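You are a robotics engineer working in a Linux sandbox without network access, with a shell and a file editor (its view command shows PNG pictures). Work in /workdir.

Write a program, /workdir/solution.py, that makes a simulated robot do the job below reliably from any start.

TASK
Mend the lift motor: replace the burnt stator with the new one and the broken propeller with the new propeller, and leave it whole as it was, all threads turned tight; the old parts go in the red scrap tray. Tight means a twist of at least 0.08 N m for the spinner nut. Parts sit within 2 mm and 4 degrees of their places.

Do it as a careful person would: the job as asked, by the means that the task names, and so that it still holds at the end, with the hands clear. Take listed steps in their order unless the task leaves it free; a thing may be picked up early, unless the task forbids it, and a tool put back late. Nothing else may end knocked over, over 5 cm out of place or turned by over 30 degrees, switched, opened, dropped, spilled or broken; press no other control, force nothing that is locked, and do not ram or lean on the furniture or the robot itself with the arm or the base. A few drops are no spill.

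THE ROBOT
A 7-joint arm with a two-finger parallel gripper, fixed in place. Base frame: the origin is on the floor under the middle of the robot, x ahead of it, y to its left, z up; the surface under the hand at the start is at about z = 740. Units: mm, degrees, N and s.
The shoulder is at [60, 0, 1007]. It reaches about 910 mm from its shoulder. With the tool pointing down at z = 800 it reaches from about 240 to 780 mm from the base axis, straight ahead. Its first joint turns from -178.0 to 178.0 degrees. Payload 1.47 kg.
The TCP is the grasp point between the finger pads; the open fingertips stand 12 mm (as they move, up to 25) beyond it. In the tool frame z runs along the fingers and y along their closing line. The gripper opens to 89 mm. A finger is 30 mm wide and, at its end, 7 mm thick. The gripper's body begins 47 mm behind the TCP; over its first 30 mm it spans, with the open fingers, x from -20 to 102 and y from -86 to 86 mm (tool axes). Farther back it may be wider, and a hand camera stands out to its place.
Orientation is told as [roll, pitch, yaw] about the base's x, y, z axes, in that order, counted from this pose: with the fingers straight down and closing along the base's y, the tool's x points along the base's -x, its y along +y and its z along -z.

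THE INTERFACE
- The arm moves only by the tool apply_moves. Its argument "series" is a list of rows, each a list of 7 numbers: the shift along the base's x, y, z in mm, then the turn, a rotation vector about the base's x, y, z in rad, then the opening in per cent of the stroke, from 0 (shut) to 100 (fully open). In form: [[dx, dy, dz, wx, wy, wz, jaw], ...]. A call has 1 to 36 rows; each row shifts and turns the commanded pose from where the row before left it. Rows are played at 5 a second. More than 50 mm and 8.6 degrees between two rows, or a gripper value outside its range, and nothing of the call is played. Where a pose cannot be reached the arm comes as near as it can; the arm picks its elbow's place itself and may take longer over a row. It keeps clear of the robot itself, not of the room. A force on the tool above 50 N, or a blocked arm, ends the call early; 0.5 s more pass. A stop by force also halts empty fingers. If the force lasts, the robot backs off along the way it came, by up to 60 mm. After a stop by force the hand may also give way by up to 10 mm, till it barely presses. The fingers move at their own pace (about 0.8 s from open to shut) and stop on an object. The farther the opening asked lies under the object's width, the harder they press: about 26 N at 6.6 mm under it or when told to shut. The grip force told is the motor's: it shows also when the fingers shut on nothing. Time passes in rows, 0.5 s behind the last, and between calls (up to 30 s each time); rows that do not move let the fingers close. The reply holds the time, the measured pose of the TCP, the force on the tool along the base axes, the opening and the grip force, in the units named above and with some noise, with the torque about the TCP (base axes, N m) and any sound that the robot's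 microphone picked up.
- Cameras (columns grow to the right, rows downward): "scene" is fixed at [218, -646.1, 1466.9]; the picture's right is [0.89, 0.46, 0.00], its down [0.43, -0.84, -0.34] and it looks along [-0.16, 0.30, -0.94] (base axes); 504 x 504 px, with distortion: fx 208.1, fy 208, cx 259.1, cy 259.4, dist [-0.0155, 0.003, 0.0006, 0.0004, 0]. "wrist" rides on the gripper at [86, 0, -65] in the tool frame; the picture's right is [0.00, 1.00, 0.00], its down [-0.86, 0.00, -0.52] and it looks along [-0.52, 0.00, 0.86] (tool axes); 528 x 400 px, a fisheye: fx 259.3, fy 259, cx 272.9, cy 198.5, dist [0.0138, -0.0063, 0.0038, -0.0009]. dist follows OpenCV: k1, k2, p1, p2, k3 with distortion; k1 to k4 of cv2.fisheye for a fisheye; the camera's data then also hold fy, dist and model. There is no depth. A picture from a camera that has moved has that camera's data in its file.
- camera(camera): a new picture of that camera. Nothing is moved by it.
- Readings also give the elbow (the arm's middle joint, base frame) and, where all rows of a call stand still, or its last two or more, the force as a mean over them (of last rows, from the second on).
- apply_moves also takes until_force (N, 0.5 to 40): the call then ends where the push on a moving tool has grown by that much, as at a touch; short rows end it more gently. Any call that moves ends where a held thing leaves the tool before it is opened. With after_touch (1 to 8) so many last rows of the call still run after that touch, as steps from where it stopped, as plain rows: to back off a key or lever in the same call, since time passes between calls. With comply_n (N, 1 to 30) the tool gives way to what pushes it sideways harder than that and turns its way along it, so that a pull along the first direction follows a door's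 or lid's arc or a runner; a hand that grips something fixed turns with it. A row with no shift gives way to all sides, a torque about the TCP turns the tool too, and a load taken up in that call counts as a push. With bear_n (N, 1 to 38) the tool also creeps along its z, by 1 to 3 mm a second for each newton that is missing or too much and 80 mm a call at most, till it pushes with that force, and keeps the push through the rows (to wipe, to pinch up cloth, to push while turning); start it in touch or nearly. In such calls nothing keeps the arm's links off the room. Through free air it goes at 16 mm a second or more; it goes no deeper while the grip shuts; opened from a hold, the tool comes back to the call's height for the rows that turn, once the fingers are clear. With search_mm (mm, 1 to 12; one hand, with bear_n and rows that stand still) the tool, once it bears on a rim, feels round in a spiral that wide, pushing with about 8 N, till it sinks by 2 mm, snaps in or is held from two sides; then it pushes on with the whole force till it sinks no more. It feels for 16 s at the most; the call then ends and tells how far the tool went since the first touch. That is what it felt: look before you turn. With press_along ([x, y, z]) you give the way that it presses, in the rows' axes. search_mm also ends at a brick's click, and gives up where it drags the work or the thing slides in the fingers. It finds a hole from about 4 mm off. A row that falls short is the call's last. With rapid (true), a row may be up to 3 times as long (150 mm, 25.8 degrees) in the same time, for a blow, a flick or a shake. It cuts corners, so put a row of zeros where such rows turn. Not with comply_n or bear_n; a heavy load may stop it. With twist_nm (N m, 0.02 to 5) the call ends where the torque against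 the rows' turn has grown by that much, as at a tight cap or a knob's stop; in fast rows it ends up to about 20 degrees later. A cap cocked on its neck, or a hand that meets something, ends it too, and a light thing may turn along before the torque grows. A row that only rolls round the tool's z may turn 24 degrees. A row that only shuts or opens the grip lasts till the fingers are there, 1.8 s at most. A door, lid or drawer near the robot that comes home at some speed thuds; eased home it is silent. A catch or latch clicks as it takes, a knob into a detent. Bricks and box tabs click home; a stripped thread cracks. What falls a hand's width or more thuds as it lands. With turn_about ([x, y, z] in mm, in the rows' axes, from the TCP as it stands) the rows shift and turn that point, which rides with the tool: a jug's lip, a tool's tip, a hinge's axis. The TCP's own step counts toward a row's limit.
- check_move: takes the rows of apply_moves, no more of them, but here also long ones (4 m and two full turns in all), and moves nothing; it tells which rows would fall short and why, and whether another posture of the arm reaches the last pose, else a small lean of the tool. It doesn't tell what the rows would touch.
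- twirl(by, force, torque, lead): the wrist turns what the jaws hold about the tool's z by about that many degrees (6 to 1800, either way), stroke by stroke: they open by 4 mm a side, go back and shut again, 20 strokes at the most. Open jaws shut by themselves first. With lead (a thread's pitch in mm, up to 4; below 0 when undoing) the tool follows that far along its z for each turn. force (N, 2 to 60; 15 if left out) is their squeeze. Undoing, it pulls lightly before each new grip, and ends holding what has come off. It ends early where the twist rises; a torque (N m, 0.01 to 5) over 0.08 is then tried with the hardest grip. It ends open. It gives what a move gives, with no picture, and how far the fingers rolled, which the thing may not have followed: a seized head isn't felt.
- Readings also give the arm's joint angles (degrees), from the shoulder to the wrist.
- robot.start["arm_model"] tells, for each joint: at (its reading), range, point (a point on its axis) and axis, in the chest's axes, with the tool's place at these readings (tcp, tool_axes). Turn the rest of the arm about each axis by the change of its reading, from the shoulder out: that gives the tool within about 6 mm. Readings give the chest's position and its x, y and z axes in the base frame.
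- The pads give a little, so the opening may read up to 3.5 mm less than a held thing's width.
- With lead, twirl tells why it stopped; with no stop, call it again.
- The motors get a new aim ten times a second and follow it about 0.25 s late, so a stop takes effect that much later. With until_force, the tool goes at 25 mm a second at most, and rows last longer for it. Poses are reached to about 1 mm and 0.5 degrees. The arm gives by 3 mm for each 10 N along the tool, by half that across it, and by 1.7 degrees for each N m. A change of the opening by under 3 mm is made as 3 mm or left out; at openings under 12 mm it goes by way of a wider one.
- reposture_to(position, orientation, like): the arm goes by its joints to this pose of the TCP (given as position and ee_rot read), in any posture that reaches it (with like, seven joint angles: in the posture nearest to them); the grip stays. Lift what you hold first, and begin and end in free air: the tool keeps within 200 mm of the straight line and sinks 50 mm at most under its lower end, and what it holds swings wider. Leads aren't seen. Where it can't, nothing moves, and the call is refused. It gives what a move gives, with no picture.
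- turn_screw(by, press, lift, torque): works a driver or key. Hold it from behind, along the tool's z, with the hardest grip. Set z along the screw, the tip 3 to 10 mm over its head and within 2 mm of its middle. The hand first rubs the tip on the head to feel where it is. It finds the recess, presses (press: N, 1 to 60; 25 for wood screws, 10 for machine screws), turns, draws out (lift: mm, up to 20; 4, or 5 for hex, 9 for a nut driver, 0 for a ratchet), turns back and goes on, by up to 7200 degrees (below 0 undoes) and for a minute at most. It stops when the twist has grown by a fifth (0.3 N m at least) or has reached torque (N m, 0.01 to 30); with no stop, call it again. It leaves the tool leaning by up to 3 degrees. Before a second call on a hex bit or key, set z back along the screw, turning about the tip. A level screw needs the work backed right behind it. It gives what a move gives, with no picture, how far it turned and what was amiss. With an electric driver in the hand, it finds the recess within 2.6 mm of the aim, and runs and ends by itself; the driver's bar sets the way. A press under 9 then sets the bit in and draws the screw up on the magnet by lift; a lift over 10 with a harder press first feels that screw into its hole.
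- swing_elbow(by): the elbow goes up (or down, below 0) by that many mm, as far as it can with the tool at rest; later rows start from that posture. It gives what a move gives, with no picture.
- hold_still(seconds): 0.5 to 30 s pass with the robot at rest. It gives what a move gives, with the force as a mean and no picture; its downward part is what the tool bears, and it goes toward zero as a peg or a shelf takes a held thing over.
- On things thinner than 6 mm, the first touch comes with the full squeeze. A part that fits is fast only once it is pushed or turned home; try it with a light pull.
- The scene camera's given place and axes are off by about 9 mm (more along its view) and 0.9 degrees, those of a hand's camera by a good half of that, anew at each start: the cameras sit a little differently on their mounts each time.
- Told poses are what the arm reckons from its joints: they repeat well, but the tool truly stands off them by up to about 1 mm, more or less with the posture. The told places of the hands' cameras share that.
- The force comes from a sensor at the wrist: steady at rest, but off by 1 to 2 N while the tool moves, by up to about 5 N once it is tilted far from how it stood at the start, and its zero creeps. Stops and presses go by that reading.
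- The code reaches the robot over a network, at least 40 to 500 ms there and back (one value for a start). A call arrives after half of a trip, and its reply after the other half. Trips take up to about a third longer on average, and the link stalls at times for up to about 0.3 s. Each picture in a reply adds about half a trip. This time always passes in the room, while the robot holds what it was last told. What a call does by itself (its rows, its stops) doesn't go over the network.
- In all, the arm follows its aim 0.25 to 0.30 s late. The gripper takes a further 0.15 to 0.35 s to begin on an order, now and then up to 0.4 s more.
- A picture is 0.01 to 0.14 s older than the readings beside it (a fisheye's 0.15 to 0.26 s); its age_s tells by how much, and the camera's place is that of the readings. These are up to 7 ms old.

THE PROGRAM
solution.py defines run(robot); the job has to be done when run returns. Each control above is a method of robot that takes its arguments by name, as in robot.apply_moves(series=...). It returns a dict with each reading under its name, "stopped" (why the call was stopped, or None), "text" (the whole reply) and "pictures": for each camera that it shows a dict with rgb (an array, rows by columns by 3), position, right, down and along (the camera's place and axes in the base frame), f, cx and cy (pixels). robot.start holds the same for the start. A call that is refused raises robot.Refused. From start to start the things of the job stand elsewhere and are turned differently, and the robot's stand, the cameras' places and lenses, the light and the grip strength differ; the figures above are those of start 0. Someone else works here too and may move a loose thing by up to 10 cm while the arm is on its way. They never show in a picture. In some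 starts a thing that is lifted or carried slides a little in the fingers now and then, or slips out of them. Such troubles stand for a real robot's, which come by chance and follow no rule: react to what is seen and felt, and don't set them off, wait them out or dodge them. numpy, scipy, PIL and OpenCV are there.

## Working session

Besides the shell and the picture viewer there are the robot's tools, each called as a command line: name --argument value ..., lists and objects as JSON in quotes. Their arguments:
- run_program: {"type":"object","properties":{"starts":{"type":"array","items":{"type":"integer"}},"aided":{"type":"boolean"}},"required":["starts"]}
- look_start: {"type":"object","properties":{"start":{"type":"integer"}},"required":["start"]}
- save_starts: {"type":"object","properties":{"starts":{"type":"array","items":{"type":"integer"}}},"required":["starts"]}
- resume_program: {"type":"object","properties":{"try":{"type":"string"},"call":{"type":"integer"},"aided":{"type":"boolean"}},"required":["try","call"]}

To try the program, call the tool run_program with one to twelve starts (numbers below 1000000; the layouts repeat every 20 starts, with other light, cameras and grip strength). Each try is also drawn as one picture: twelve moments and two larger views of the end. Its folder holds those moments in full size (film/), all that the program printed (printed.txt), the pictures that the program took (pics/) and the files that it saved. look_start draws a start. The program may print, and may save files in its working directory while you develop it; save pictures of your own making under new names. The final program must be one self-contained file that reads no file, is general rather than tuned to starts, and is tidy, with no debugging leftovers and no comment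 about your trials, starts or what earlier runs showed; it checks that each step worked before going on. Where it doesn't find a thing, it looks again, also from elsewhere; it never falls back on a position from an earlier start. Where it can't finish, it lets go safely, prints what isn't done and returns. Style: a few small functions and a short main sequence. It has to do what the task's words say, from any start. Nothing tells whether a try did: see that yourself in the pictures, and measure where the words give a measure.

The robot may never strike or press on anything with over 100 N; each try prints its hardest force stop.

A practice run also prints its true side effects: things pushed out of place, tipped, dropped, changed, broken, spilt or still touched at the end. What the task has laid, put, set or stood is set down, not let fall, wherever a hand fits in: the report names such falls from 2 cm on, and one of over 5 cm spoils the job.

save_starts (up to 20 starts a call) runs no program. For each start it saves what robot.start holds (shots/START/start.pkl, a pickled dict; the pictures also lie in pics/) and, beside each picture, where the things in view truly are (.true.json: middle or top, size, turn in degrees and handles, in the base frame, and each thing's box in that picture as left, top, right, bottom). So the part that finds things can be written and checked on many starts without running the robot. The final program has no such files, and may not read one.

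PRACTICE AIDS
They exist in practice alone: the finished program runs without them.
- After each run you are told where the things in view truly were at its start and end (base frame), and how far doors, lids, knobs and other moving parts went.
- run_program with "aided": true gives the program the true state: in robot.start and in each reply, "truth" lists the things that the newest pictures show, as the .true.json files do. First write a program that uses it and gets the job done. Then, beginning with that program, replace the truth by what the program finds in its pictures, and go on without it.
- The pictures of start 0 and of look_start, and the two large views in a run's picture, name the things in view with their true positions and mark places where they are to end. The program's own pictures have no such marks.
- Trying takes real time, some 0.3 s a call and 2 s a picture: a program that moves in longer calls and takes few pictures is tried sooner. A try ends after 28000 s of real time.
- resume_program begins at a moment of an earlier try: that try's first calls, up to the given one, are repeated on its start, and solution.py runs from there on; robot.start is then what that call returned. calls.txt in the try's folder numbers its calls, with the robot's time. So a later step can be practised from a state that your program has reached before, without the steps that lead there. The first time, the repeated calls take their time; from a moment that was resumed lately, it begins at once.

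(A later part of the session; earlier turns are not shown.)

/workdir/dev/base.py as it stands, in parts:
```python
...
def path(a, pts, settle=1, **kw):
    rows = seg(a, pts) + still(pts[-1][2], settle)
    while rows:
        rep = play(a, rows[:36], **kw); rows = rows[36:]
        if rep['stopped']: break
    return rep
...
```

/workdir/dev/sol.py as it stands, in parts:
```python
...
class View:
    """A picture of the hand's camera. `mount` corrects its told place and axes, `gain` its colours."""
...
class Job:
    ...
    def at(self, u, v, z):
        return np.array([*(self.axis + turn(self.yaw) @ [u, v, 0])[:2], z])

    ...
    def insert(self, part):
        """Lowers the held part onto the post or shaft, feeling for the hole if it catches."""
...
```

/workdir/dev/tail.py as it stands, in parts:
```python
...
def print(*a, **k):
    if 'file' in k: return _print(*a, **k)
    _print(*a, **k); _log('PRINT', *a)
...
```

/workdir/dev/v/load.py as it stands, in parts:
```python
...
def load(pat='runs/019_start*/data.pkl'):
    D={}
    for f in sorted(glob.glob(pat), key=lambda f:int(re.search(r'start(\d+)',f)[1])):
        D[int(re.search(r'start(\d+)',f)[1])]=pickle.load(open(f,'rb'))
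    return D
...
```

View /tmp/a.png

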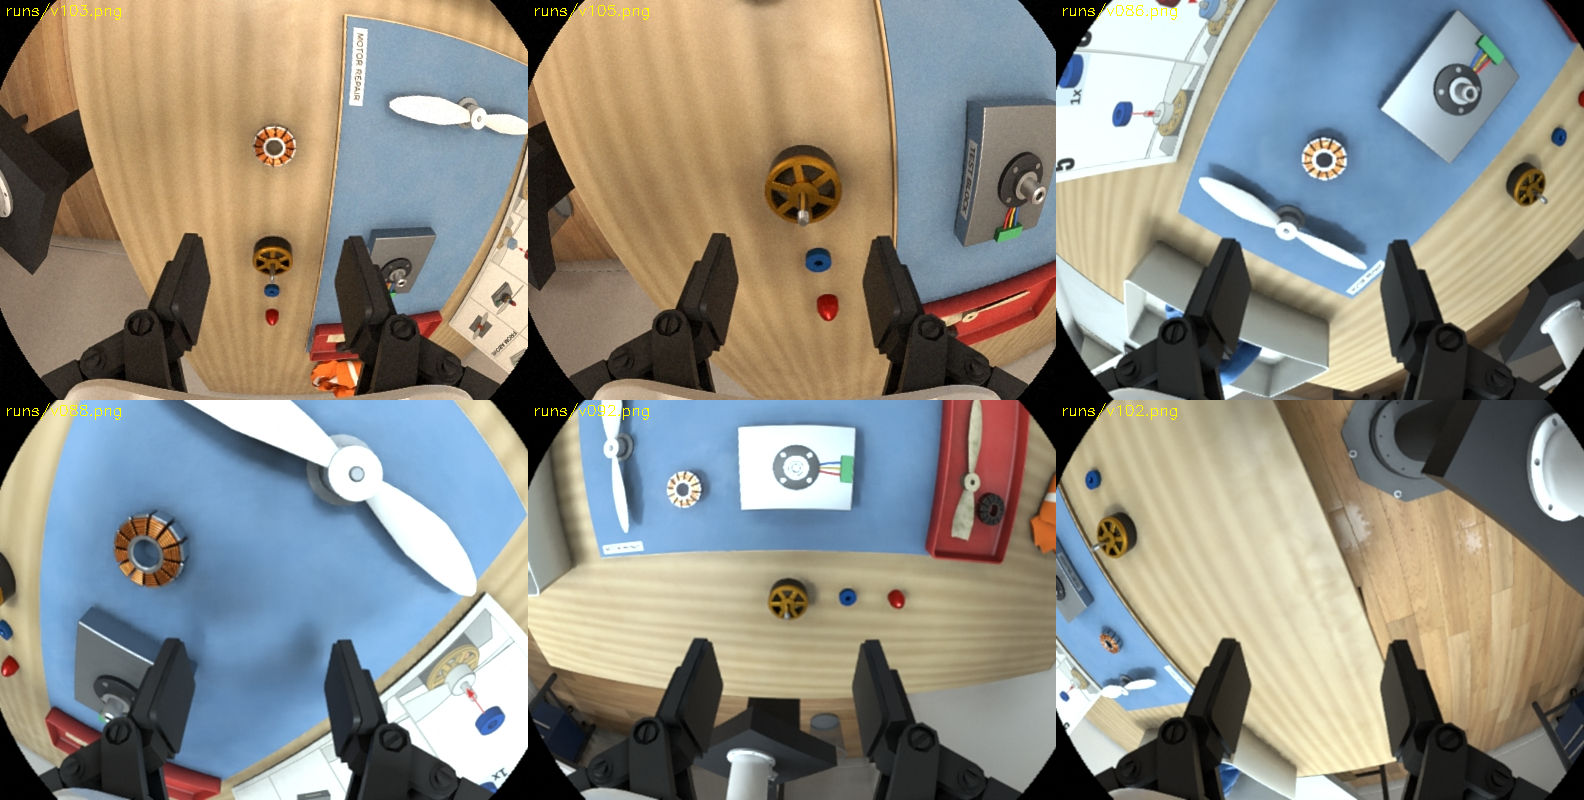

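```bash
cd /workdir && grep -n "50\b.*N\|above\|limit\|blocked" runs/021_start4/log.txt | head -5; awk '/^> lay/{c++} c>=1' runs/021_start14/log.txt | grep -v pinpoint | head -150 | cut -c1-200
```

```text
212:  136 t275 app 8 bear_=23 [595.3 -25.1 852.8] [  0.6  -0.2 -90. ] F [-3.7  1.  15.9] Tz 0.01 gap 0.0 j 18 -9 -87 row 7: the force on the tool passed its limit at  heard: snap
> lay
  40 t105 app 15 [ 435.1 -154.5  807.4] [  0.1   0.  -89.7] F [0.4 0.3 0. ] Tz -0.01 gap 0.0 j -2 0 -113 row 15: the held thing left the tool
PRINT Setback: stopped in row 15: the held thing left the tool; the commanded pose is now the measured one
> recover
  41 t107 app 2 [ 435.2 -154.6  807.5] [  0.   -0.1 -89.6] F [ 0.3  0.2 -0.2] Tz 0.0 gap 0.0 j -2 0 -113 
  42 t109 app 3 [ 435.2 -154.8  847.2] [  0.   -0.1 -89.6] F [ 0.1  0.4 -0.2] Tz 0.0 gap 9.9 j -2 0 -113 
> put_aside spinner nut
> locate spinner nut
  43 t111 app 5 [ 434.9 -154.4  915.4] [  0.2   0.3 -90.1] F [-0.1  0.5  0.1] Tz 0.0 gap 60.5 j -3 0 -112 
  44 camera TRUE [478.0, -133.0, 749.0] foot 731.0 yaw 123.0 tilt 117
  = search spinner nut True [ 465.6 -138.5  750.2] [83.1 34.4]
  45 t121 app 36 [ 474.6 -133.8  819.1] [ 0.  -0.1 10.5] F [0.2 0.1 0. ] Tz 0.0 gap 60.5 j 0 0 152 
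  46 camera TRUE [478.0, -133.0, 749.0] foot 731.0 yaw 123.0 tilt 117
  = settle spinner nut 0.92 [ 477.  -133.5  749.2] on 740 tilt [111.4  38.7]
  = locate spinner nut [ 467.5 -136.7  754.4] mid [ 477.9 -133.1  748.5] tilt [111.4  38.7] head 0.0 TRUE [478.0, -133.0, 749.0] foot 731.0 yaw 123.0 tilt 117
> grasp spinner nut
  47 t124 app 6 [ 472.3 -134.5  817. ] [ -0.1 -23.3   7.2] F [ 0.4  0.2 -0.1] Tz -0.02 gap 34.3 j 3 51 108 
  48 t127 app 11 until=4 [ 471.9 -133.3  768.3] [ -0.2 -22.7   7.3] F [-0.2 -0.1  1.5] Tz 0.0 gap 34.3 j 12 73 88 row 11: the force on the tool changed by as much 
PRINT Setback: the fingers met something over the spinner nut
> recover
  49 t128 app 2 [ 471.9 -133.3  768.3] [ -0.2 -22.7   7.3] F [-0.3  0.   1.2] Tz -0.01 gap 34.3 j 12 73 87 
  50 t130 app 4 [ 472.1 -133.4  807.9] [ -0.2 -22.6   7.3] F [ 0.1  0.1 -0.2] Tz -0.02 gap 44.4 j 6 52 108 
> put_aside spinner nut
> locate spinner nut
  51 t132 app 6 [ 476.8 -133.3  915.9] [0.2 0.  7. ] F [-0.8  0.3  0.4] Tz 0.0 gap 60.5 j 6 0 155 
  52 camera TRUE [478.0, -133.0, 749.0] foot 731.0 yaw 123.0 tilt 117
  = search spinner nut True [ 474.9 -133.7  740. ] [0. 0.]
  53 t136 app 5 [ 474.9 -133.   809.8] [-0.2  0.2  0. ] F [0.2 0.5 0. ] Tz 0.01 gap 60.5 j 5 -2 164 
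  54 camera TRUE [478.0, -133.0, 749.0] foot 731.0 yaw 123.0 tilt 117
  = settle spinner nut 0.91 [ 476.8 -133.4  749.4] on 740 tilt [113.1  37.4]
  = locate spinner nut [ 468.  -136.8  754.8] mid [ 478.3 -133.4  748.7] tilt [113.1  37.4] head 0.0 TRUE [478.0, -133.0, 749.0] foot 731.0 yaw 123.0 tilt 117
> grasp spinner nut
  55 t139 app 6 [ 473.1 -133.8  816.4] [  0.3 -24.4   6.2] F [0.5 0.4 0. ] Tz -0.03 gap 34.3 j 8 56 104 
  56 t142 app 11 until=4 [ 471.  -134.8  768.1] [ -0.2 -24.2   6.4] F [-0.4  0.4  1.7] Tz 0.0 gap 34.3 j 13 82 79 row 11: the force on the tool changed by as much 
  57 t143 app 1 [ 471.8 -134.2  769.1] [ -0.3 -24.2   6.4] F [ 0.1  0.1 -0.1] Tz -0.01 gap 34.3 j 13 82 80 
  58 t144 app 1 [ 471.9 -134.4  769.3] [ -0.4 -24.2   6.4] F [0.2 0.3 0.1] Tz -0.03 gap 34.3 j 13 82 80 
  59 t145 app 1 [ 471.9 -134.4  769.2] [ -0.4 -24.2   6.4] F [ 0.4  0.2 -0.2] Tz -0.02 gap 34.3 j 13 82 80 
  60 t146 app 1 [ 472.2 -132.6  769.3] [ -0.4 -24.2   6.5] F [ 0.1  0.2 -0.2] Tz -0.02 gap 34.3 j 13 82 80 
  61 t148 app 1 [ 472.8 -133.6  769.4] [ -0.4 -24.2   6.4] F [ 0.3  0.2 -0.2] Tz -0.02 gap 20.5 j 13 82 80 
  62 t150 app 7 [ 471.7 -133.1  805.5] [ -0.4 -24.2   6.5] F [ 0.2  0.3 -0.7] Tz -0.02 gap 20.5 j 9 61 100 
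> lay
  63 t158 app 36 [ 366.1 -157.3  805.7] [  0.  -25.  -97.5] F [ 0.3  0.  -1. ] Tz -0.02 gap 20.5 j 8 -46 -60 
  64 t159 app 2 [ 362.  -158.   805.9] [  0.  -25.  -90.2] F [ 0.6  0.3 -1. ] Tz -0.03 gap 20.5 j 7 -50 -65 
  65 t163 app 18 until=3 [ 362.2 -159.1  769.3] [  0.  -25.  -90.3] F [0.2 0.7 0. ] Tz -0.02 gap 20.5 j 6 -63 -53 row 13: the force on the tool changed by as much 
  66 t165 app 5 [ 361.8 -159.2  810. ] [  0.1 -25.  -90.2] F [ 0.2  0.  -0.8] Tz -0.02 gap 34.1 j 6 -49 -66 
> locate spinner nut
  67 t167 app 7 [ 362.4 -153.8  914.6] [  0.1   0.3 -89.9] F [-0.2  0.7  0.4] Tz -0.01 gap 60.1 j -12 -5 -113 
  68 camera TRUE [363.0, -168.0, 749.0] foot 731.0 yaw 10.0 tilt 117
  = search spinner nut True [ 363.6 -165.   740. ] [0. 0.]
  69 t170 app 5 [ 362.9 -165.4  810.2] [ -0.1  -0.1 -89.9] F [0.  0.5 0.2] Tz 0.0 gap 60.1 j -16 -4 -116 
  70 camera TRUE [363.0, -168.0, 749.0] foot 731.0 yaw 10.0 tilt 117
  = settle spinner nut 0.93 [ 363.4 -165.   751. ] on 740 tilt [0. 0.]
  = locate spinner nut [ 363.2 -165.1  740. ] mid [ 363.2 -165.1  752.5] tilt [0. 0.] head 0.0 TRUE [363.0, -168.0, 749.0] foot 731.0 yaw 10.0 tilt 117
> grasp spinner nut
  71 t173 app 3 [ 363.9 -165.2  810.1] [ -0.2  -0.1 -89.8] F [0.4 0.3 0.1] Tz 0.0 gap 34.1 j -16 -4 -116 
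  72 t175 app 9 until=4 [ 362.3 -165.3  767. ] [  0.2   0.2 -90.4] F [0.2 0.7 0.4] Tz 0.0 gap 34.1 j -16 2 -120 
  73 t176 app 1 [ 363.2 -164.5  767.2] [  0.2   0.2 -90.4] F [0.2 0.5 0.3] Tz 0.0 gap 34.1 j -16 2 -120 
  74 t177 app 1 [ 363.5 -165.3  767.3] [  0.2   0.2 -90.4] F [0.2 0.4 0. ] Tz 0.0 gap 34.1 j -16 2 -120 
  75 t179 app 1 [ 363.5 -165.3  767.3] [  0.2   0.2 -90.4] F [0.1 0.5 0.1] Tz -0.01 gap 19.6 j -16 2 -120 
  76 t181 app 8 [ 363.  -165.5  808.4] [  0.2   0.2 -90.4] F [0.1 0.4 0.1] Tz -0.01 gap 19.6 j -16 -3 -116 
> lay
  77 t184 app 7 [ 435.8 -153.8  807.5] [  0.1   0.2 -89.9] F [ 0.1  0.2 -0.2] Tz 0.0 gap 19.6 j -13 2 -114 
  78 t187 app 15 until=3 [ 434.5 -155.2  767.1] [  0.1   0.2 -89.9] F [0.2 0.3 0.8] Tz 0.0 gap 19.6 j -12 5 -117 row 14: the force on the tool changed by as much 
  79 t189 app 5 [ 434.3 -155.1  807.9] [ -0.2  -0.2 -89.9] F [ 0.1  0.8 -0.1] Tz -0.02 gap 34.3 j -12 1 -113 
> put_aside collar
> grasp collar
  80 t192 app 8 [591.8 -23.8 873.9] [  0.1   0.  -90. ] F [0.1 0.4 0.2] Tz 0.0 gap 34.3 j -3 1 -94 
  81 t194 app 8 until=4 [591.1 -25.6 838.9] [  0.1   0.1 -90. ] F [-0.1  0.6  0.1] Tz 0.01 gap 34.3 j -3 2 -94 
  82 t195 app 1 [592.1 -24.7 838.9] [  0.1   0.1 -90. ] F [0.  0.2 0.1] Tz 0.01 gap 34.3 j -3 2 -94 
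  83 t196 app 1 [592.  -24.8 838.9] [  0.1   0.1 -90. ] F [0.  0.4 0.1] Tz 0.0 gap 34.3 j -3 2 -94 
  84 t197 app 1 [592.  -24.8 838.9] [  0.1   0.1 -90. ] F [-0.2  0.4  0.4] Tz 0.0 gap 34.3 j -3 2 -94 
  85 t199 app 1 [591.3 -24.  839. ] [  0.1   0.1 -90. ] F [-0.1  0.4  0.2] Tz 0.0 gap 22.0 j -3 2 -94 
  86 t202 app 8 [592.1 -23.9 875.5] [  0.1   0.1 -90. ] F [-0.3  0.5 -0.1] Tz 0.0 gap 22.0 j -3 1 -93 
> lay
  87 t205 app 13 [434.3 -90.6 808.1] [  0.1   0.1 -90. ] F [-0.1  0.4 -0.1] Tz -0.02 gap 22.0 j -7 0 -104 
  88 t209 app 15 until=3 [434.5 -89.5 767.1] [  0.1   0.1 -90. ] F [-0.2  0.4  0.7] Tz -0.01 gap 22.0 j -7 2 -105 row 14: the force on the tool changed by as much 
  89 t211 app 4 [434.3 -89.1 791. ] [  0.1   0.1 -90. ] F [ 0.3  0.4 -0.2] Tz -0.02 gap 36.1 j -7 1 -104 
> scrap broken propeller
  90 t213 app 8 [ 571.8 -229.5  895.2] [ -0.1   0.2 -90. ] F [0.1 0.3 0. ] Tz -0.01 gap 36.1 j -11 5 -117 
  91 camera TRUE [590.0, -10.0, 806.0] foot 801.0 yaw -82.0 tilt 0
  = find_patches 1.00 [ 626.8 -232.4  773. ] 0.0
> grasp broken propeller
  92 t216 app 7 [592.7 -23.8 873.6] [ -0.4  -0.1 -82.1] F [0.1 0.5 0.4] Tz -0.01 gap 36.1 j -2 1 -101 
  93 t219 app 10 until=4 [591.1 -25.2 827.8] [  0.    0.2 -82.1] F [0.2 0.4 0.2] Tz -0.01 gap 36.1 j -2 1 -102 
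  94 t220 app 1 [591.3 -25.3 828.3] [  0.1   0.2 -82.1] F [-0.1  0.5  0.2] Tz -0.01 gap 36.1 j -2 1 -102 
  95 t221 app 1 [592.3 -24.7 828.2] [  0.1   0.2 -82.1] F [0.1 0.5 0.2] Tz -0.01 gap 36.1 j -2 1 -102 
  96 t222 app 1 [592.2 -24.8 828.1] [  0.1   0.2 -82.1] F [-0.2  0.5  0.2] Tz -0.01 gap 36.1 j -2 1 -102 
  97 t223 app 1 [592.1 -24.7 828.1] [  0.3  -0.2 -82.1] F [-0.1  0.4  0.2] Tz 0.0 gap 22.0 j -2 1 -101 
  98 t226 app 9 [591.5 -24.8 876.1] [  0.2   0.2 -82.1] F [ 0.1  0.4 -0.2] Tz -0.01 gap 22.0 j -2 1 -101 
> lay
  99 t230 app 17 [ 596.  -218.   818.9] [   0.    -0.1 -179.8] F [0.  0.5 0. ] Tz -0.01 gap 22.0 j -21 15 -32 
  100 t234 app 14 until=3 [ 596.3 -217.6  780.2] [  0.4   0.2 179.8] F [-0.2  0.2  0.3] Tz -0.01 gap 22.0 j -20 16 -32 row 13: the force on the tool changed by as much 
  101 t236 app 4 [ 596.4 -217.6  806.9] [  0.4   0.2 179.8] F [-0.1  0.4  0. ] Tz -0.01 gap 30.8 j -21 15 -31 
  102 t240 app 15 [ 571.1 -229.   895.3] [ -0.3   0.  -89.8] F [-0.1  0.5  0.1] Tz -0.02 gap 30.8 j -7 3 -116 
  103 camera TRUE [612.0, -218.0, 758.0] foot 753.0 yaw -180.0 tilt 0
  = find_patches 0.78 [ 626.8 -232.4  773. ] 0.0
> put_aside bell
> grasp bell
  104 t243 app 7 [591.6 -23.8 873.5] [  0.    0.  -89.8] F [0.1 0.1 0. ] Tz 0.0 gap 62.0 j 0 0 -93 
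  105 t247 app 14 until=4 [592.  -24.9 806.5] [  0.    0.1 -89.9] F [0.2 0.5 0.1] Tz -0.01 gap 62.0 j 1 0 -93 
  106 t248 app 1 [592.  -24.9 806.6] [  0.    0.1 -89.9] F [ 0.3  0.5 -0.1] Tz -0.01 gap 62.0 j 0 0 -93 
  107 t249 app 1 [591.1 -24.3 806.4] [  0.    0.1 -89.9] F [-0.2  0.3 -0.2] Tz -0.01 gap 62.0 j 1 0 -93 
  108 t250 app 1 [591.7 -24.8 806.6] [  0.    0.1 -89.9] F [-0.2  0.5  0.1] Tz -0.02 gap 62.0 j 1 0 -93 
  109 t252 app 1 [591.6 -24.6 806.8] [ -0.1   0.1 -90.1] F [-0.1  0.6  0.2] Tz -0.02 gap 48.0 j 0 0 -92 
  110 t255 app 8 [592.  -24.7 844. ] [  0.    0.1 -90. ] F [0.  0.4 0. ] Tz -0.01 gap 37.2 j 1 0 -92 row 8: the held thing left the tool heard: pop
PRINT Setback: stopped in row 8: the held thing left the tool; the commanded pose is now the measured one
> recover
  111 t256 app 2 [592.  -24.7 844. ] [  0.    0.1 -90. ] F [-0.1  0.3 -0. ] Tz 0.0 gap 5.5 j 1 0 -92 
  112 t258 app 3 [591.3 -24.7 884.2] [  0.    0.1 -90. ] F [ 0.   0.4 -0.1] Tz -0.01 gap 16.1 j 1 0 -92 
> put_aside bell
> locate bell
  113 t262 app 15 [593.4 -24.6 915.5] [  0.    0.2 179.9] F [ 0.1  0.4 -0.1] Tz -0.01 gap 62.5 j -9 3 -4 
  114 camera TRUE [592.0, -25.0, 803.0] foot 778.0 yaw -90.0 tilt 0
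  = search bell True [608.4 -30.2 809. ] [-116.4   48.2]
  115 t272 app 23 [590.7 -22.8 869. ] [  0.1   0.  -22.5] F [ 0.   0.5 -0.1] Tz -0.01 gap 62.5 j 11 -4 -157 
  116 camera TRUE [592.0, -25.0, 803.0] foot 778.0 yaw -90.0 tilt 0
  = settle bell 0.63 [591.8 -24.6 799. ] on 776 tilt [0. 0.]
  = locate bell [592.1 -24.5 776. ] mid [592.1 -24.5 802. ] tilt [0. 0.] head -0.7 TRUE [592.0, -25.0, 803.0] foot 778.0 yaw -90.0 tilt 0
> grasp bell
  117 t280 app 13 [592.1 -24.5 874.3] [   0.    -0.3 -105. ] F [0.3 0.3 0. ] Tz -0.02 gap 62.5 j 1 -1 -77 
  118 t284 app 14 until=4 [592. -25. 807.] [   0.    -0.3 -104.9] F [ 0.2  0.5 -0.1] Tz 0.0 gap 62.5 j -1 0 -78 
  119 t285 app 1 [592.6 -24.  807.4] [   0.    -0.3 -104.9] F [0.1 0.5 0.1] Tz 0.0 gap 62.5 j -1 0 -78 
  120 t286 app 1 [591.7 -24.8 807.2] [   0.    -0.3 -104.9] F [ 0.1  0.2 -0.2] Tz -0.01 gap 62.5 j -1 0 -78 
  121 t287 app 1 [591.7 -24.5 807.1] [   0.    -0.3 -104.9] F [ 0.2  0.6 -0.3] Tz -0.01 gap 62.5 j -1 0 -78 
  122 t289 app 1 [592.  -24.2 807.1] [  -0.1   -0.3 -104.9] F [ 0.1  0.5 -0. ] Tz -0.02 gap 47.5 j -1 0 -78 
  123 t291 app 7 [592.  -24.3 843.9] [  -0.3    0.1 -104.9] F [-0.1  0.3 -0.8] Tz -0.01 gap 47.5 j -1 1 -78 
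> lay
  124 t293 app 12 [503.7 -18.7 841.9] [  0.4  -0.2 -96.5] F [0.  0.5 0.1] Tz -0.02 gap 24.0 j 0 0 -86 row 7: the held thing left the tool
PRINT Setback: stopped in row 7: the held thing left the tool; the commanded pose is now the measured one
> recover
  125 t294 app 2 [503.7 -18.7 841.9] [  0.3  -0.2 -96.5] F [ 0.2  0.6 -0. ] Tz -0.02 gap 0.0 j 0 0 -86 
  126 t296 app 3 [504.  -18.7 882.5] [  0.4  -0.2 -96.5] F [0.  0.5 0. ] Tz -0.01 gap 9.9 j 0 0 -86 
> put_aside bell
> locate bell
  127 t300 app 10 [504.4 -18.5 914.4] [   0.1    0.  -149.9] F [-0.   0.3  0.1] Tz -0.02 gap 62.5 j 0 0 -32 
  128 camera TRUE [446.0, -12.0, 757.0] foot 718.0 yaw 65.0 tilt 125
  = search bell True [429.   -0.9 773. ] [116.4 -48.2]
  129 t308 app 19 [446.7  -7.9 834.3] [  0.    0.1 -22.6] F [ 0.1  0.4 -0. ] Tz 0.0 gap 62.5 j -2 0 -158 
  130 camera TRUE [446.0, -12.0, 757.0] foot 718.0 yaw 65.0 tilt 125
  = settle bell 0.85 [443.7 -10.1 759.8] on 740 tilt [105.8 -64.8]
  = locate bell [426.7  -0.1 772.7] mid [445.1 -11.4 758.1] tilt [105.8 -64.8] head -22.5 TRUE [446.0, -12.0, 757.0] foot 718.0 yaw 65.0 tilt 125
> grasp bell
  131 t314 app 7 [430.   -2.6 843.1] [ -0.3 -25.3 -31.5] F [ 0.5  0.3 -0.6] Tz -0.04 gap 62.5 j 16 -41 -109 
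  132 t317 app 13 until=4 [430.2  -2.2 779.8] [ -0.1 -24.8 -31.6] F [ 0.5  0.2 -0.4] Tz -0.05 gap 62.5 j 24 -86 -70 
  133 t319 app 1 [430.   -2.1 779.8] [ -0.1 -24.8 -31.6] F [ 0.3  0.4 -0.5] Tz -0.05 gap 47.3 j 24 -86 -70 
  134 t321 app 6 [429.8  -2.2 809.4] [  0.3 -24.9 -31.7] F [ 0.4  0.2 -1. ] Tz -0.03 gap 47.3 j 23 -63 -90 
> lay
  135 t324 app 10 [361.5 -93.5 809.3] [ -0.1 -24.9 -89.7] F [ 0.2  0.4 -1.6] Tz -0.03 gap 47.3 j 24 -38 -64 
  136 t327 app 21 until=3 [361.7 -93.3 782.3] [  0.  -24.8 -89.6] F [-0.1  0.8 -0.2] Tz -0.01 gap 47.3 j 26 -48 -54 row 10: the force on the tool changed by as much 
PRINT Setback: the bell found no rest
```

```bash
cd /workdir && for s in 0 2 3 4 11 15; do echo "== $s"; grep -A6 "^> snap_bell" runs/021_start$s/log.txt | tail -4 | cut -c1-190; done; grep -h "present bell" runs/021_start*/log.txt | cut -c1-200
```

```text
== 0
  126 t292 app 11 until=3.0 [ 366.1 -542.7  853.2] [   0.2   -0.1 -135.3] F [0.3 0.2 0.7] Tz 0.0 gap 0.0 j 8 -5 -102 row 11: the force on the tool changed by as much 
  127 t294 app 8 bear_=23 [ 366.5 -542.7  851.9] [   0.5   -0.1 -135.3] F [-1.7  3.4 17.6] Tz 0.01 gap 0.0 j 8 -5 -102  heard: snap
  128 t295 app 3 [ 364.1 -537.9  879. ] [  -0.7    0.2 -135.3] F [-0.1  0.  -0.2] Tz -0.01 gap 0.0 j 8 -5 -102 
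> fit new propeller
== 2
  147 t324 app 11 until=3.0 [ 436.4 -541.8  853.4] [   0.     0.1 -135.9] F [ 0.1 -0.2  0.1] Tz 0.0 gap 0.0 j -4 3 -101 row 11: the force on the tool changed by as much 
  148 t326 app 8 bear_=23 [ 436.6 -541.7  852.1] [   1.1   -0.1 -135.9] F [-1.6  3.1 16.9] Tz -0.01 gap 0.0 j -4 3 -101  heard: snap
  149 t327 app 3 [ 433.7 -538.1  877.4] [  -0.5   -0.1 -135.9] F [-0.5  0.  -0.3] Tz -0.01 gap 0.0 j -4 3 -101 
> fit new propeller
== 3
  164 t385 app 10 until=3.0 [ 401.5 -506.3  853.1] [   0.1   -0.1 -135.9] F [-0.3  0.4  0.5] Tz 0.0 gap 0.0 j 6 -4 -98 row 10: the force on the tool changed by as much 
  165 t387 app 8 bear_=23 [ 402.1 -506.9  851.5] [   1.    -0.4 -135.9] F [-2.1  3.1 17.6] Tz 0.01 gap 0.0 j 6 -4 -97  heard: snap
  166 t389 app 3 [ 399.4 -503.1  879.5] [  -0.2   -0.1 -135.9] F [-0.4 -0.1 -0.1] Tz 0.0 gap 0.0 j 6 -4 -98 
> fit new propeller
== 4
  135 t273 app 10 until=3.0 [592.9 -25.3 853.6] [  0.    0.  -90.1] F [0.  0.5 0.7] Tz 0.0 gap 0.0 j 18 -8 -87 row 10: the force on the tool changed by as much 
  136 t275 app 8 bear_=23 [595.3 -25.1 852.8] [  0.6  -0.2 -90. ] F [-3.7  1.  15.9] Tz 0.01 gap 0.0 j 18 -9 -87 row 7: the force on the tool passed its limit at  heard: snap
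  137 t276 app 3 [595.2 -24.1 897.2] [  0.7  -0.2 -90.1] F [ 0.3  0.4 -0.1] Tz 0.0 gap 0.0 j 19 -7 -88 
> fit new propeller
== 11
  134 t294 app 11 until=3.0 [ 436.5 -471.4  853.3] [   0.    -0.1 -136. ] F [0.4 0.1 0.9] Tz -0.01 gap 0.0 j 6 -4 -93 row 11: the force on the tool changed by as much 
  135 t297 app 8 bear_=23 [ 437.1 -471.6  851.9] [   1.2   -0.1 -136.1] F [-1.9  3.1 17.8] Tz -0.02 gap 0.0 j 6 -4 -93  heard: snap
  136 t298 app 3 [ 433.9 -468.   879.6] [   0.     0.1 -136.1] F [ 0.9 -0.2  0.8] Tz -0.03 gap 0.0 j 6 -3 -93 
> fit new propeller
== 15
  133 t350 app 11 until=3.0 [ 542.7 -436.8  853.6] [   0.    0. -136.] F [0.3 0.4 0.8] Tz 0.0 gap 0.0 j 8 -6 -83 row 11: the force on the tool changed by as much 
  134 t353 app 8 bear_=23 [ 543.  -437.4  852.2] [   0.9    0.1 -136. ] F [-2.6  2.8 17.6] Tz 0.0 gap 0.0 j 8 -6 -83  heard: snap
  135 t354 app 3 [ 539.9 -434.1  879. ] [  -0.3    0.1 -135.9] F [0.2 0.2 0.3] Tz 0.0 gap 0.0 j 8 -6 -83 
> fit new propeller
  = present bell foot [ 365.8 -542.5  811.8] head 13.4 want -45.0 TRUE [365.0, -543.0, 838.0] foot 812.0 yaw -136.0 tilt 0
  = present bell foot [ 436.5 -470.8  812.5] head 13.5 want -46.0 TRUE [436.0, -472.0, 838.0] foot 812.0 yaw -136.0 tilt 0
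  = present bell foot [ 542.1 -436.5  813.1] head 15.1 want -46.0 TRUE [542.0, -436.0, 839.0] foot 813.0 yaw -134.0 tilt 0
  = present bell foot [ 436.4 -542.6  812.4] head 13.7 want -46.0 TRUE [436.0, -543.0, 838.0] foot 812.0 yaw -135.0 tilt 0
  = present bell foot [ 401.3 -507.3  812.5] head 13.3 want -46.0 TRUE [401.0, -508.0, 838.0] foot 812.0 yaw -135.0 tilt 0
  = present bell foot [591.9 -26.4 812.7] head -1.4 want 0.0 TRUE [592.0, -26.0, 839.0] foot 813.0 yaw -90.0 tilt 0
```

```bash
cd /workdir && grep -B12 -A60 "PRINT Setback: stopped" runs/021_start3/log.txt | grep -v "pinpoint" | cut -c1-190 | head -60; echo; grep -B8 -A3 "PRINT Setback: the spinner" runs/021_start3/log.txt | cut -c1-190
```

```text
  30 t75 app 2 [ 401.4 -506.6  850.5] [  0.2   0.  -25.7] F [ 0.1 -1.2  0.4] Tz 0.02 gap 20.7 j -32 22 136 
  31 t79 app 15 [ 401.4 -506.7  851.6] [  0.    0.1 -85.2] F [-0.7 -2.7 -1. ] Tz 0.01 gap 20.7 j 24 -16 -141 
  32 t83 app 14 [ 401.6 -506.2  851.7] [ -0.2  -0.1 -26.4] F [-0.2 -0.1  0.1] Tz 0.0 gap 29.9 j -30 21 138 
  33 t85 app 2 [ 401.3 -506.5  852.7] [  0.2   0.2 -25.9] F [-0.1 -0.5  0.1] Tz 0.02 gap 20.1 j -30 21 138 
  34 t89 app 15 [ 401.2 -506.5  853.7] [  0.1   0.4 -86.1] F [-0.3 -0.5  0.1] Tz 0.02 gap 20.1 j 23 -15 -141 
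  35 t93 app 14 [ 401.2 -506.6  853.2] [  0.   -0.1 -26.2] F [0.  0.  0.2] Tz 0.02 gap 29.9 j -30 21 138 
  36 t94 app 2 [ 401.4 -506.5  853.3] [  0.1   0.2 -25.9] F [0.1 0.  0.1] Tz -0.01 gap 20.7 j -30 21 138 
  37 t98 app 15 [ 401.4 -506.7  854.8] [  0.3   0.2 -85.8] F [-0.2 -0.1  0. ] Tz 0.01 gap 20.7 j 23 -15 -141 
  38 t101 app 8 until=1.6 [ 401.7 -506.7  858. ] [  0.3   0.2 -85.9] F [ 0.  -0.1 -0.1] Tz 0.0 gap 20.7 j 23 -15 -141 
  39 t103 app 5 [ 401.1 -506.6  875.4] [  0.3   0.2 -85.9] F [ 0.  -0.1 -0.1] Tz 0.0 gap 20.7 j 23 -14 -142 
> lay
  40 t106 app 15 [ 198.6 -483.8  808.8] [   0.     0.3 -135.8] F [0. 0. 0.] Tz 0.01 gap 0.0 j 12 -6 -114 row 15: the held thing left the tool
PRINT Setback: stopped in row 15: the held thing left the tool; the commanded pose is now the measured one
> recover
  41 t108 app 2 [ 198.7 -483.8  808.8] [   0.     0.3 -135.8] F [ 0.  -0.2 -0. ] Tz 0.01 gap 0.0 j 12 -6 -114 
  42 t110 app 3 [ 198.6 -483.6  848.7] [   0.     0.3 -135.8] F [ 0.1  0.1 -0.2] Tz 0.0 gap 9.9 j 13 -4 -115 
> put_aside spinner nut
> locate spinner nut
  43 t112 app 5 [ 198.6 -484.1  915.2] [   0.     0.3 -135.8] F [-0.   0.4  0.3] Tz 0.0 gap 59.5 j 13 -2 -117 
  44 camera TRUE [223.0, -461.0, 749.0] foot 731.0 yaw -53.0 tilt 117
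  = search spinner nut True [ 219.1 -473.   750.2] [34.4 83.1]
  45 t116 app 6 [ 223.6 -462.5  809.7] [   0.    -0.3 -112.6] F [-0.2 -0.2  0.1] Tz 0.01 gap 59.5 j 14 -7 -133 
  46 camera TRUE [223.0, -461.0, 749.0] foot 731.0 yaw -53.0 tilt 117
  = settle spinner nut 0.93 [ 222.9 -463.   749.3] on 740 tilt [ 23.8 111.8]
  = locate spinner nut [ 220.7 -472.8  753.8] mid [ 223.1 -461.7  748.7] tilt [ 23.8 111.8] head 0.0 TRUE [223.0, -461.0, 749.0] foot 731.0 yaw -53.0 tilt 117
> grasp spinner nut
  47 t120 app 6 [ 224.4 -456.3  812.8] [  -0.1  -19.3 -102.1] F [ 0.  -0.1  0.2] Tz 0.01 gap 34.3 j 6 -37 -114 
  48 t122 app 10 until=4 [ 225.2 -456.6  767.9] [  -0.1  -19.2 -102.1] F [-0.3  0.1  0.6] Tz 0.02 gap 34.3 j 4 -49 -103 row 10: the force on the tool changed by as much 
  49 t124 app 1 [ 224.1 -456.8  768.9] [  -0.1  -19.2 -102.1] F [0.  0.  0.1] Tz 0.01 gap 34.3 j 4 -49 -104 
  50 t125 app 1 [ 223.9 -455.8  768.7] [  -0.1  -19.2 -102.1] F [ 0.1 -0.2  0.1] Tz 0.0 gap 34.3 j 4 -49 -103 
  51 t126 app 1 [ 225.3 -455.6  769.1] [  -0.2  -19.2 -102.1] F [ 0.   0.1 -0.2] Tz 0.01 gap 34.3 j 4 -49 -103 
  52 t127 app 1 [ 224.4 -456.9  769.1] [  -0.1  -19.2 -102.2] F [-0.2  0.   0.1] Tz 0.02 gap 34.3 j 4 -49 -104 
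  53 t128 app 1 [ 224.4 -456.8  769. ] [  -0.1  -19.2 -102.1] F [-0.1  0.  -0. ] Tz 0.0 gap 20.1 j 4 -49 -104 
  54 t131 app 7 [ 224.1 -456.4  806.3] [  -0.2  -19.2 -102.1] F [-0.1 -0.1 -0.2] Tz 0.01 gap 20.1 j 8 -39 -112 
> lay
  55 t136 app 19 [ 137.2 -441.9  792. ] [   0.1   68.3 -136.3] F [ 0.1 -0.1 -0.1] Tz 0.01 gap 20.1 j 17 25 -147 
  56 t138 app 13 until=3 [ 137.8 -441.6  763.6] [   0.2   67.7 -136. ] F [0.  0.4 0.6] Tz -0.03 gap 20.1 j 17 24 -148 row 10: the force on the tool changed by as much 
  57 t141 app 5 [ 137.7 -441.7  804. ] [   0.3   67.6 -136. ] F [ 0.3  0.  -0.2] Tz 0.02 gap 34.0 j 17 25 -146 
> locate spinner nut
  58 t144 app 12 [ 148.9 -431.6  916.3] [   0.     0.  -136.1] F [-0.1 -0.3  0.1] Tz 0.0 gap 59.8 j 18 1 -123 
  59 camera TRUE [145.0, -435.0, 752.0] foot 740.0 yaw 16.0 tilt 0
  = search spinner nut True [ 145.6 -434.9  740. ] [0. 0.]
  60 t147 app 5 [ 145.  -434.6  809.2] [  -0.3    0.2 -136.1] F [ 0.  -0.2  0.1] Tz 0.0 gap 59.8 j 16 -5 -120 
  61 camera TRUE [145.0, -435.0, 752.0] foot 740.0 yaw 16.0 tilt 0
  = settle spinner nut 0.95 [ 145.8 -434.9  751. ] on 740 tilt [0. 0.]
  = locate spinner nut [ 145.9 -434.8  740. ] mid [ 145.9 -434.8  752.5] tilt [0. 0.] head 0.0 TRUE [145.0, -435.0, 752.0] foot 740.0 yaw 16.0 tilt 0
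> grasp spinner nut
  62 t150 app 3 [ 146.5 -435.1  810.1] [  -0.1    0.1 -135.6] F [ 0.  -0.1  0.1] Tz 0.0 gap 34.0 j 16 -4 -120 
  63 t152 app 9 until=4 [ 145.1 -434.9  766.9] [   0.2   -0.2 -136.1] F [ 0.1 -0.1  0.3] Tz 0.0 gap 34.0 j 16 -10 -116 
  64 t153 app 1 [ 145.4 -435.1  766.9] [   0.3   -0.2 -136.1] F [0.  0.1 0.2] Tz 0.0 gap 34.0 j 16 -10 -116 
  65 t154 app 1 [ 146.2 -434.7  766.9] [   0.2   -0.2 -136.1] F [ 0.1 -0.1  0.4] Tz 0.01 gap 34.0 j 16 -10 -116 
  66 t156 app 1 [ 146.1 -434.7  766.8] [   0.2   -0.2 -136.1] F [ 0.  -0.   0.1] Tz 0.0 gap 20.1 j 16 -10 -116 
  67 t158 app 8 [ 146.3 -434.   808.3] [   0.3   -0.2 -136.1] F [ 0.  -0.2  0.2] Tz 0.01 gap 20.1 j 18 -6 -118 
> lay
  68 t160 app 7 [ 198.  -484.8  807.6] [   0.1   -0.2 -136.1] F [ 0.  -0.1 -0.2] Tz 0.0 gap 20.1 j 17 -9 -111 
  69 t164 app 15 until=3 [ 199.5 -483.4  767. ] [   0.1   -0.2 -136.1] F [-0.2  0.   0.4] Tz 0.0 gap 20.1 j 16 -12 -110 row 15: the force on the tool changed by as much 
  70 t167 app 5 [ 199.3 -483.1  807.6] [   0.1   -0.2 -136.1] F [-0.1  0.   0.1] Tz 0.0 gap 34.0 j 17 -9 -111 
> put_aside collar
> grasp collar
  71 t169 app 8 [ 402.5 -507.   874.3] [  -0.2    0.  -136. ] F [ 0.3 -0.2  0.4] Tz 0.0 gap 36.7 j 21 -13 -92 

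  207 t468 app 9 until=4 [ 200.1 -483.   766.9] [   0.2   -0.1 -135.9] F [ 0.  -0.1  0. ] Tz -0.01 gap 34.0 j 0 0 -118 
  208 t470 app 1 [ 200.2 -483.3  767. ] [   0.2   -0.2 -136. ] F [-0.1 -0.1  0.1] Tz 0.0 gap 34.0 j 0 0 -118 
  209 t471 app 1 [ 200.3 -483.9  767. ] [   0.     0.  -136.2] F [-0.1 -0.1  0.1] Tz -0.01 gap 20.1 j 0 0 -118 
  210 t473 app 8 [ 200.5 -483.7  808.2] [   0.     0.  -136.2] F [-0.1 -0.1  0.3] Tz -0.01 gap 19.7 j 0 0 -118 
> start_nut
  211 t477 app 16 [ 400.7 -505.9  876. ] [  0.   -0.3 -86.1] F [ 0.  -0.  -0.1] Tz 0.0 gap 20.1 j 14 -9 -145 
  212 camera TRUE [400.0, -506.0, 865.0] foot 852.0 yaw 71.0 tilt 2
  = pinpoint spinner nut 0.89 [ 401.  -509.6  860. ] on 849 tilt [0. 0.] off 3.2
PRINT Setback: the spinner nut is not where it should be
> recover
  213 t479 app 2 [ 400.8 -506.   875.9] [  0.   -0.3 -86.1] F [-0.2  0.1 -0.1] Tz -0.01 gap 20.1 j 14 -8 -145 
  214 t481 app 5 [ 400.9 -506.   888.3] [  0.   -0.3 -86.1] F [-0.3  0.  -0.3] Tz -0.01 gap 20.1 j 14 -8 -145 
```

```bash
cd /workdir && cat dev/v/ov.py; cat > dev/v/data.py <<'EOF'
import sys, glob, pickle, os
sys.path.insert(0, '/workdir/dev')
import numpy as np, cv2
import sol
TN = {'spinner nut': 'spinner nut', 'collar': 'propeller collar', 'bell': 'motor bell'}
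def views(folder):
    out = []
    with open(folder + '/views.pkl', 'rb') as f:
        while True:
            try: out.append(pickle.load(f))
            except EOFError: break
    for v in out: v['folder'] = folder
    return out
def view(v):
    pic = dict(v['pic'], rgb=cv2.imread(f"{v['folder']}/v{v['n']:03d}.png")[:, :, ::-1].copy())
    return sol.View(pic, v['mount'], v['gain'])
def truth(v, part):
    return v['truth'].get(TN.get(part.name, part.name))
def job(v):
    class R: start = {'finger_gap': 89}
    j = sol.Job(R()); j.axis, j.yaw = v['axis'], v['yaw']
    j.tray, j.tray_yaw = j.at(35, -208, sol.TRAY_RIM), j.yaw
    return j
if __name__ == '__main__':
    for f in sorted(glob.glob('runs/021_start*')):
        vs = views(f); print(f, len(vs), os.path.getsize(f + '/views.pkl'))
    print(vs[5]['truth'].keys(), vs[5]['truth']['new stator'], vs[5]['ctx'])
EOF
python3 dev/v/data.py; du -sh runs; df -h . | tail -1
```

```text
import sys, json, cv2, numpy as np, re
sys.path.insert(0,'/workdir/dev'); import sol as S
def pic(path):
    j=json.load(open(path.replace('.png','.json'))); j['rgb']=cv2.imread(path)[:,:,::-1].astype(float)
    return j
def draw(view, circles, foot, tilt=np.eye(3), sc=5, half=70, centre=None):
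    c=view.pixels(np.array(foot,float)+tilt[:,2]*12 if centre is None else centre); x0,y0=(c-half).astype(int)
    im=np.clip(view.rgb*1.4,0,255).astype(np.uint8)
    M=np.array([[sc,0,-x0*sc],[0,sc,-y0*sc]],float); im=cv2.warpAffine(im,M,(2*half*sc,)*2,flags=cv2.INTER_CUBIC)
    a=np.radians(np.arange(0,360,6))
    for r,h in circles:
        P=foot+np.c_[r*np.cos(a),r*np.sin(a),0*a+h]@tilt.T
        for p in (view.pixels(P)-[x0,y0])*sc: cv2.circle(im,tuple(np.rint(p).astype(int)),1,(0,255,0),-1)
    return im[:,:,::-1]
runs/021_start0 29 76737
runs/021_start11 31 81410
runs/021_start14 17 42439
runs/021_start15 31 81286
runs/021_start19 94 205943
runs/021_start2 33 87213
runs/021_start3 38 98247
runs/021_start4 31 81758
dict_keys(['new stator', 'new propeller', 'propeller collar', 'motor bell', 'spinner nut', 'burnt stator', 'broken propeller', 'lift scrap', 'red scrap tray', 'motor test block', 'blue project board', 'landing pad', 'lift motor leaflet']) {'name': 'new stator', 'centre': [702.0, 112.0, 756.0], 'size': [40.0, 40.0, 14.0], 'yaw': -50.0, 'tilt': 0, 'foot_top_z': [749.0, 763.0]} ['scrap']
557M	runs
/dev/vda        252G  2.3G   79G   3% /
```

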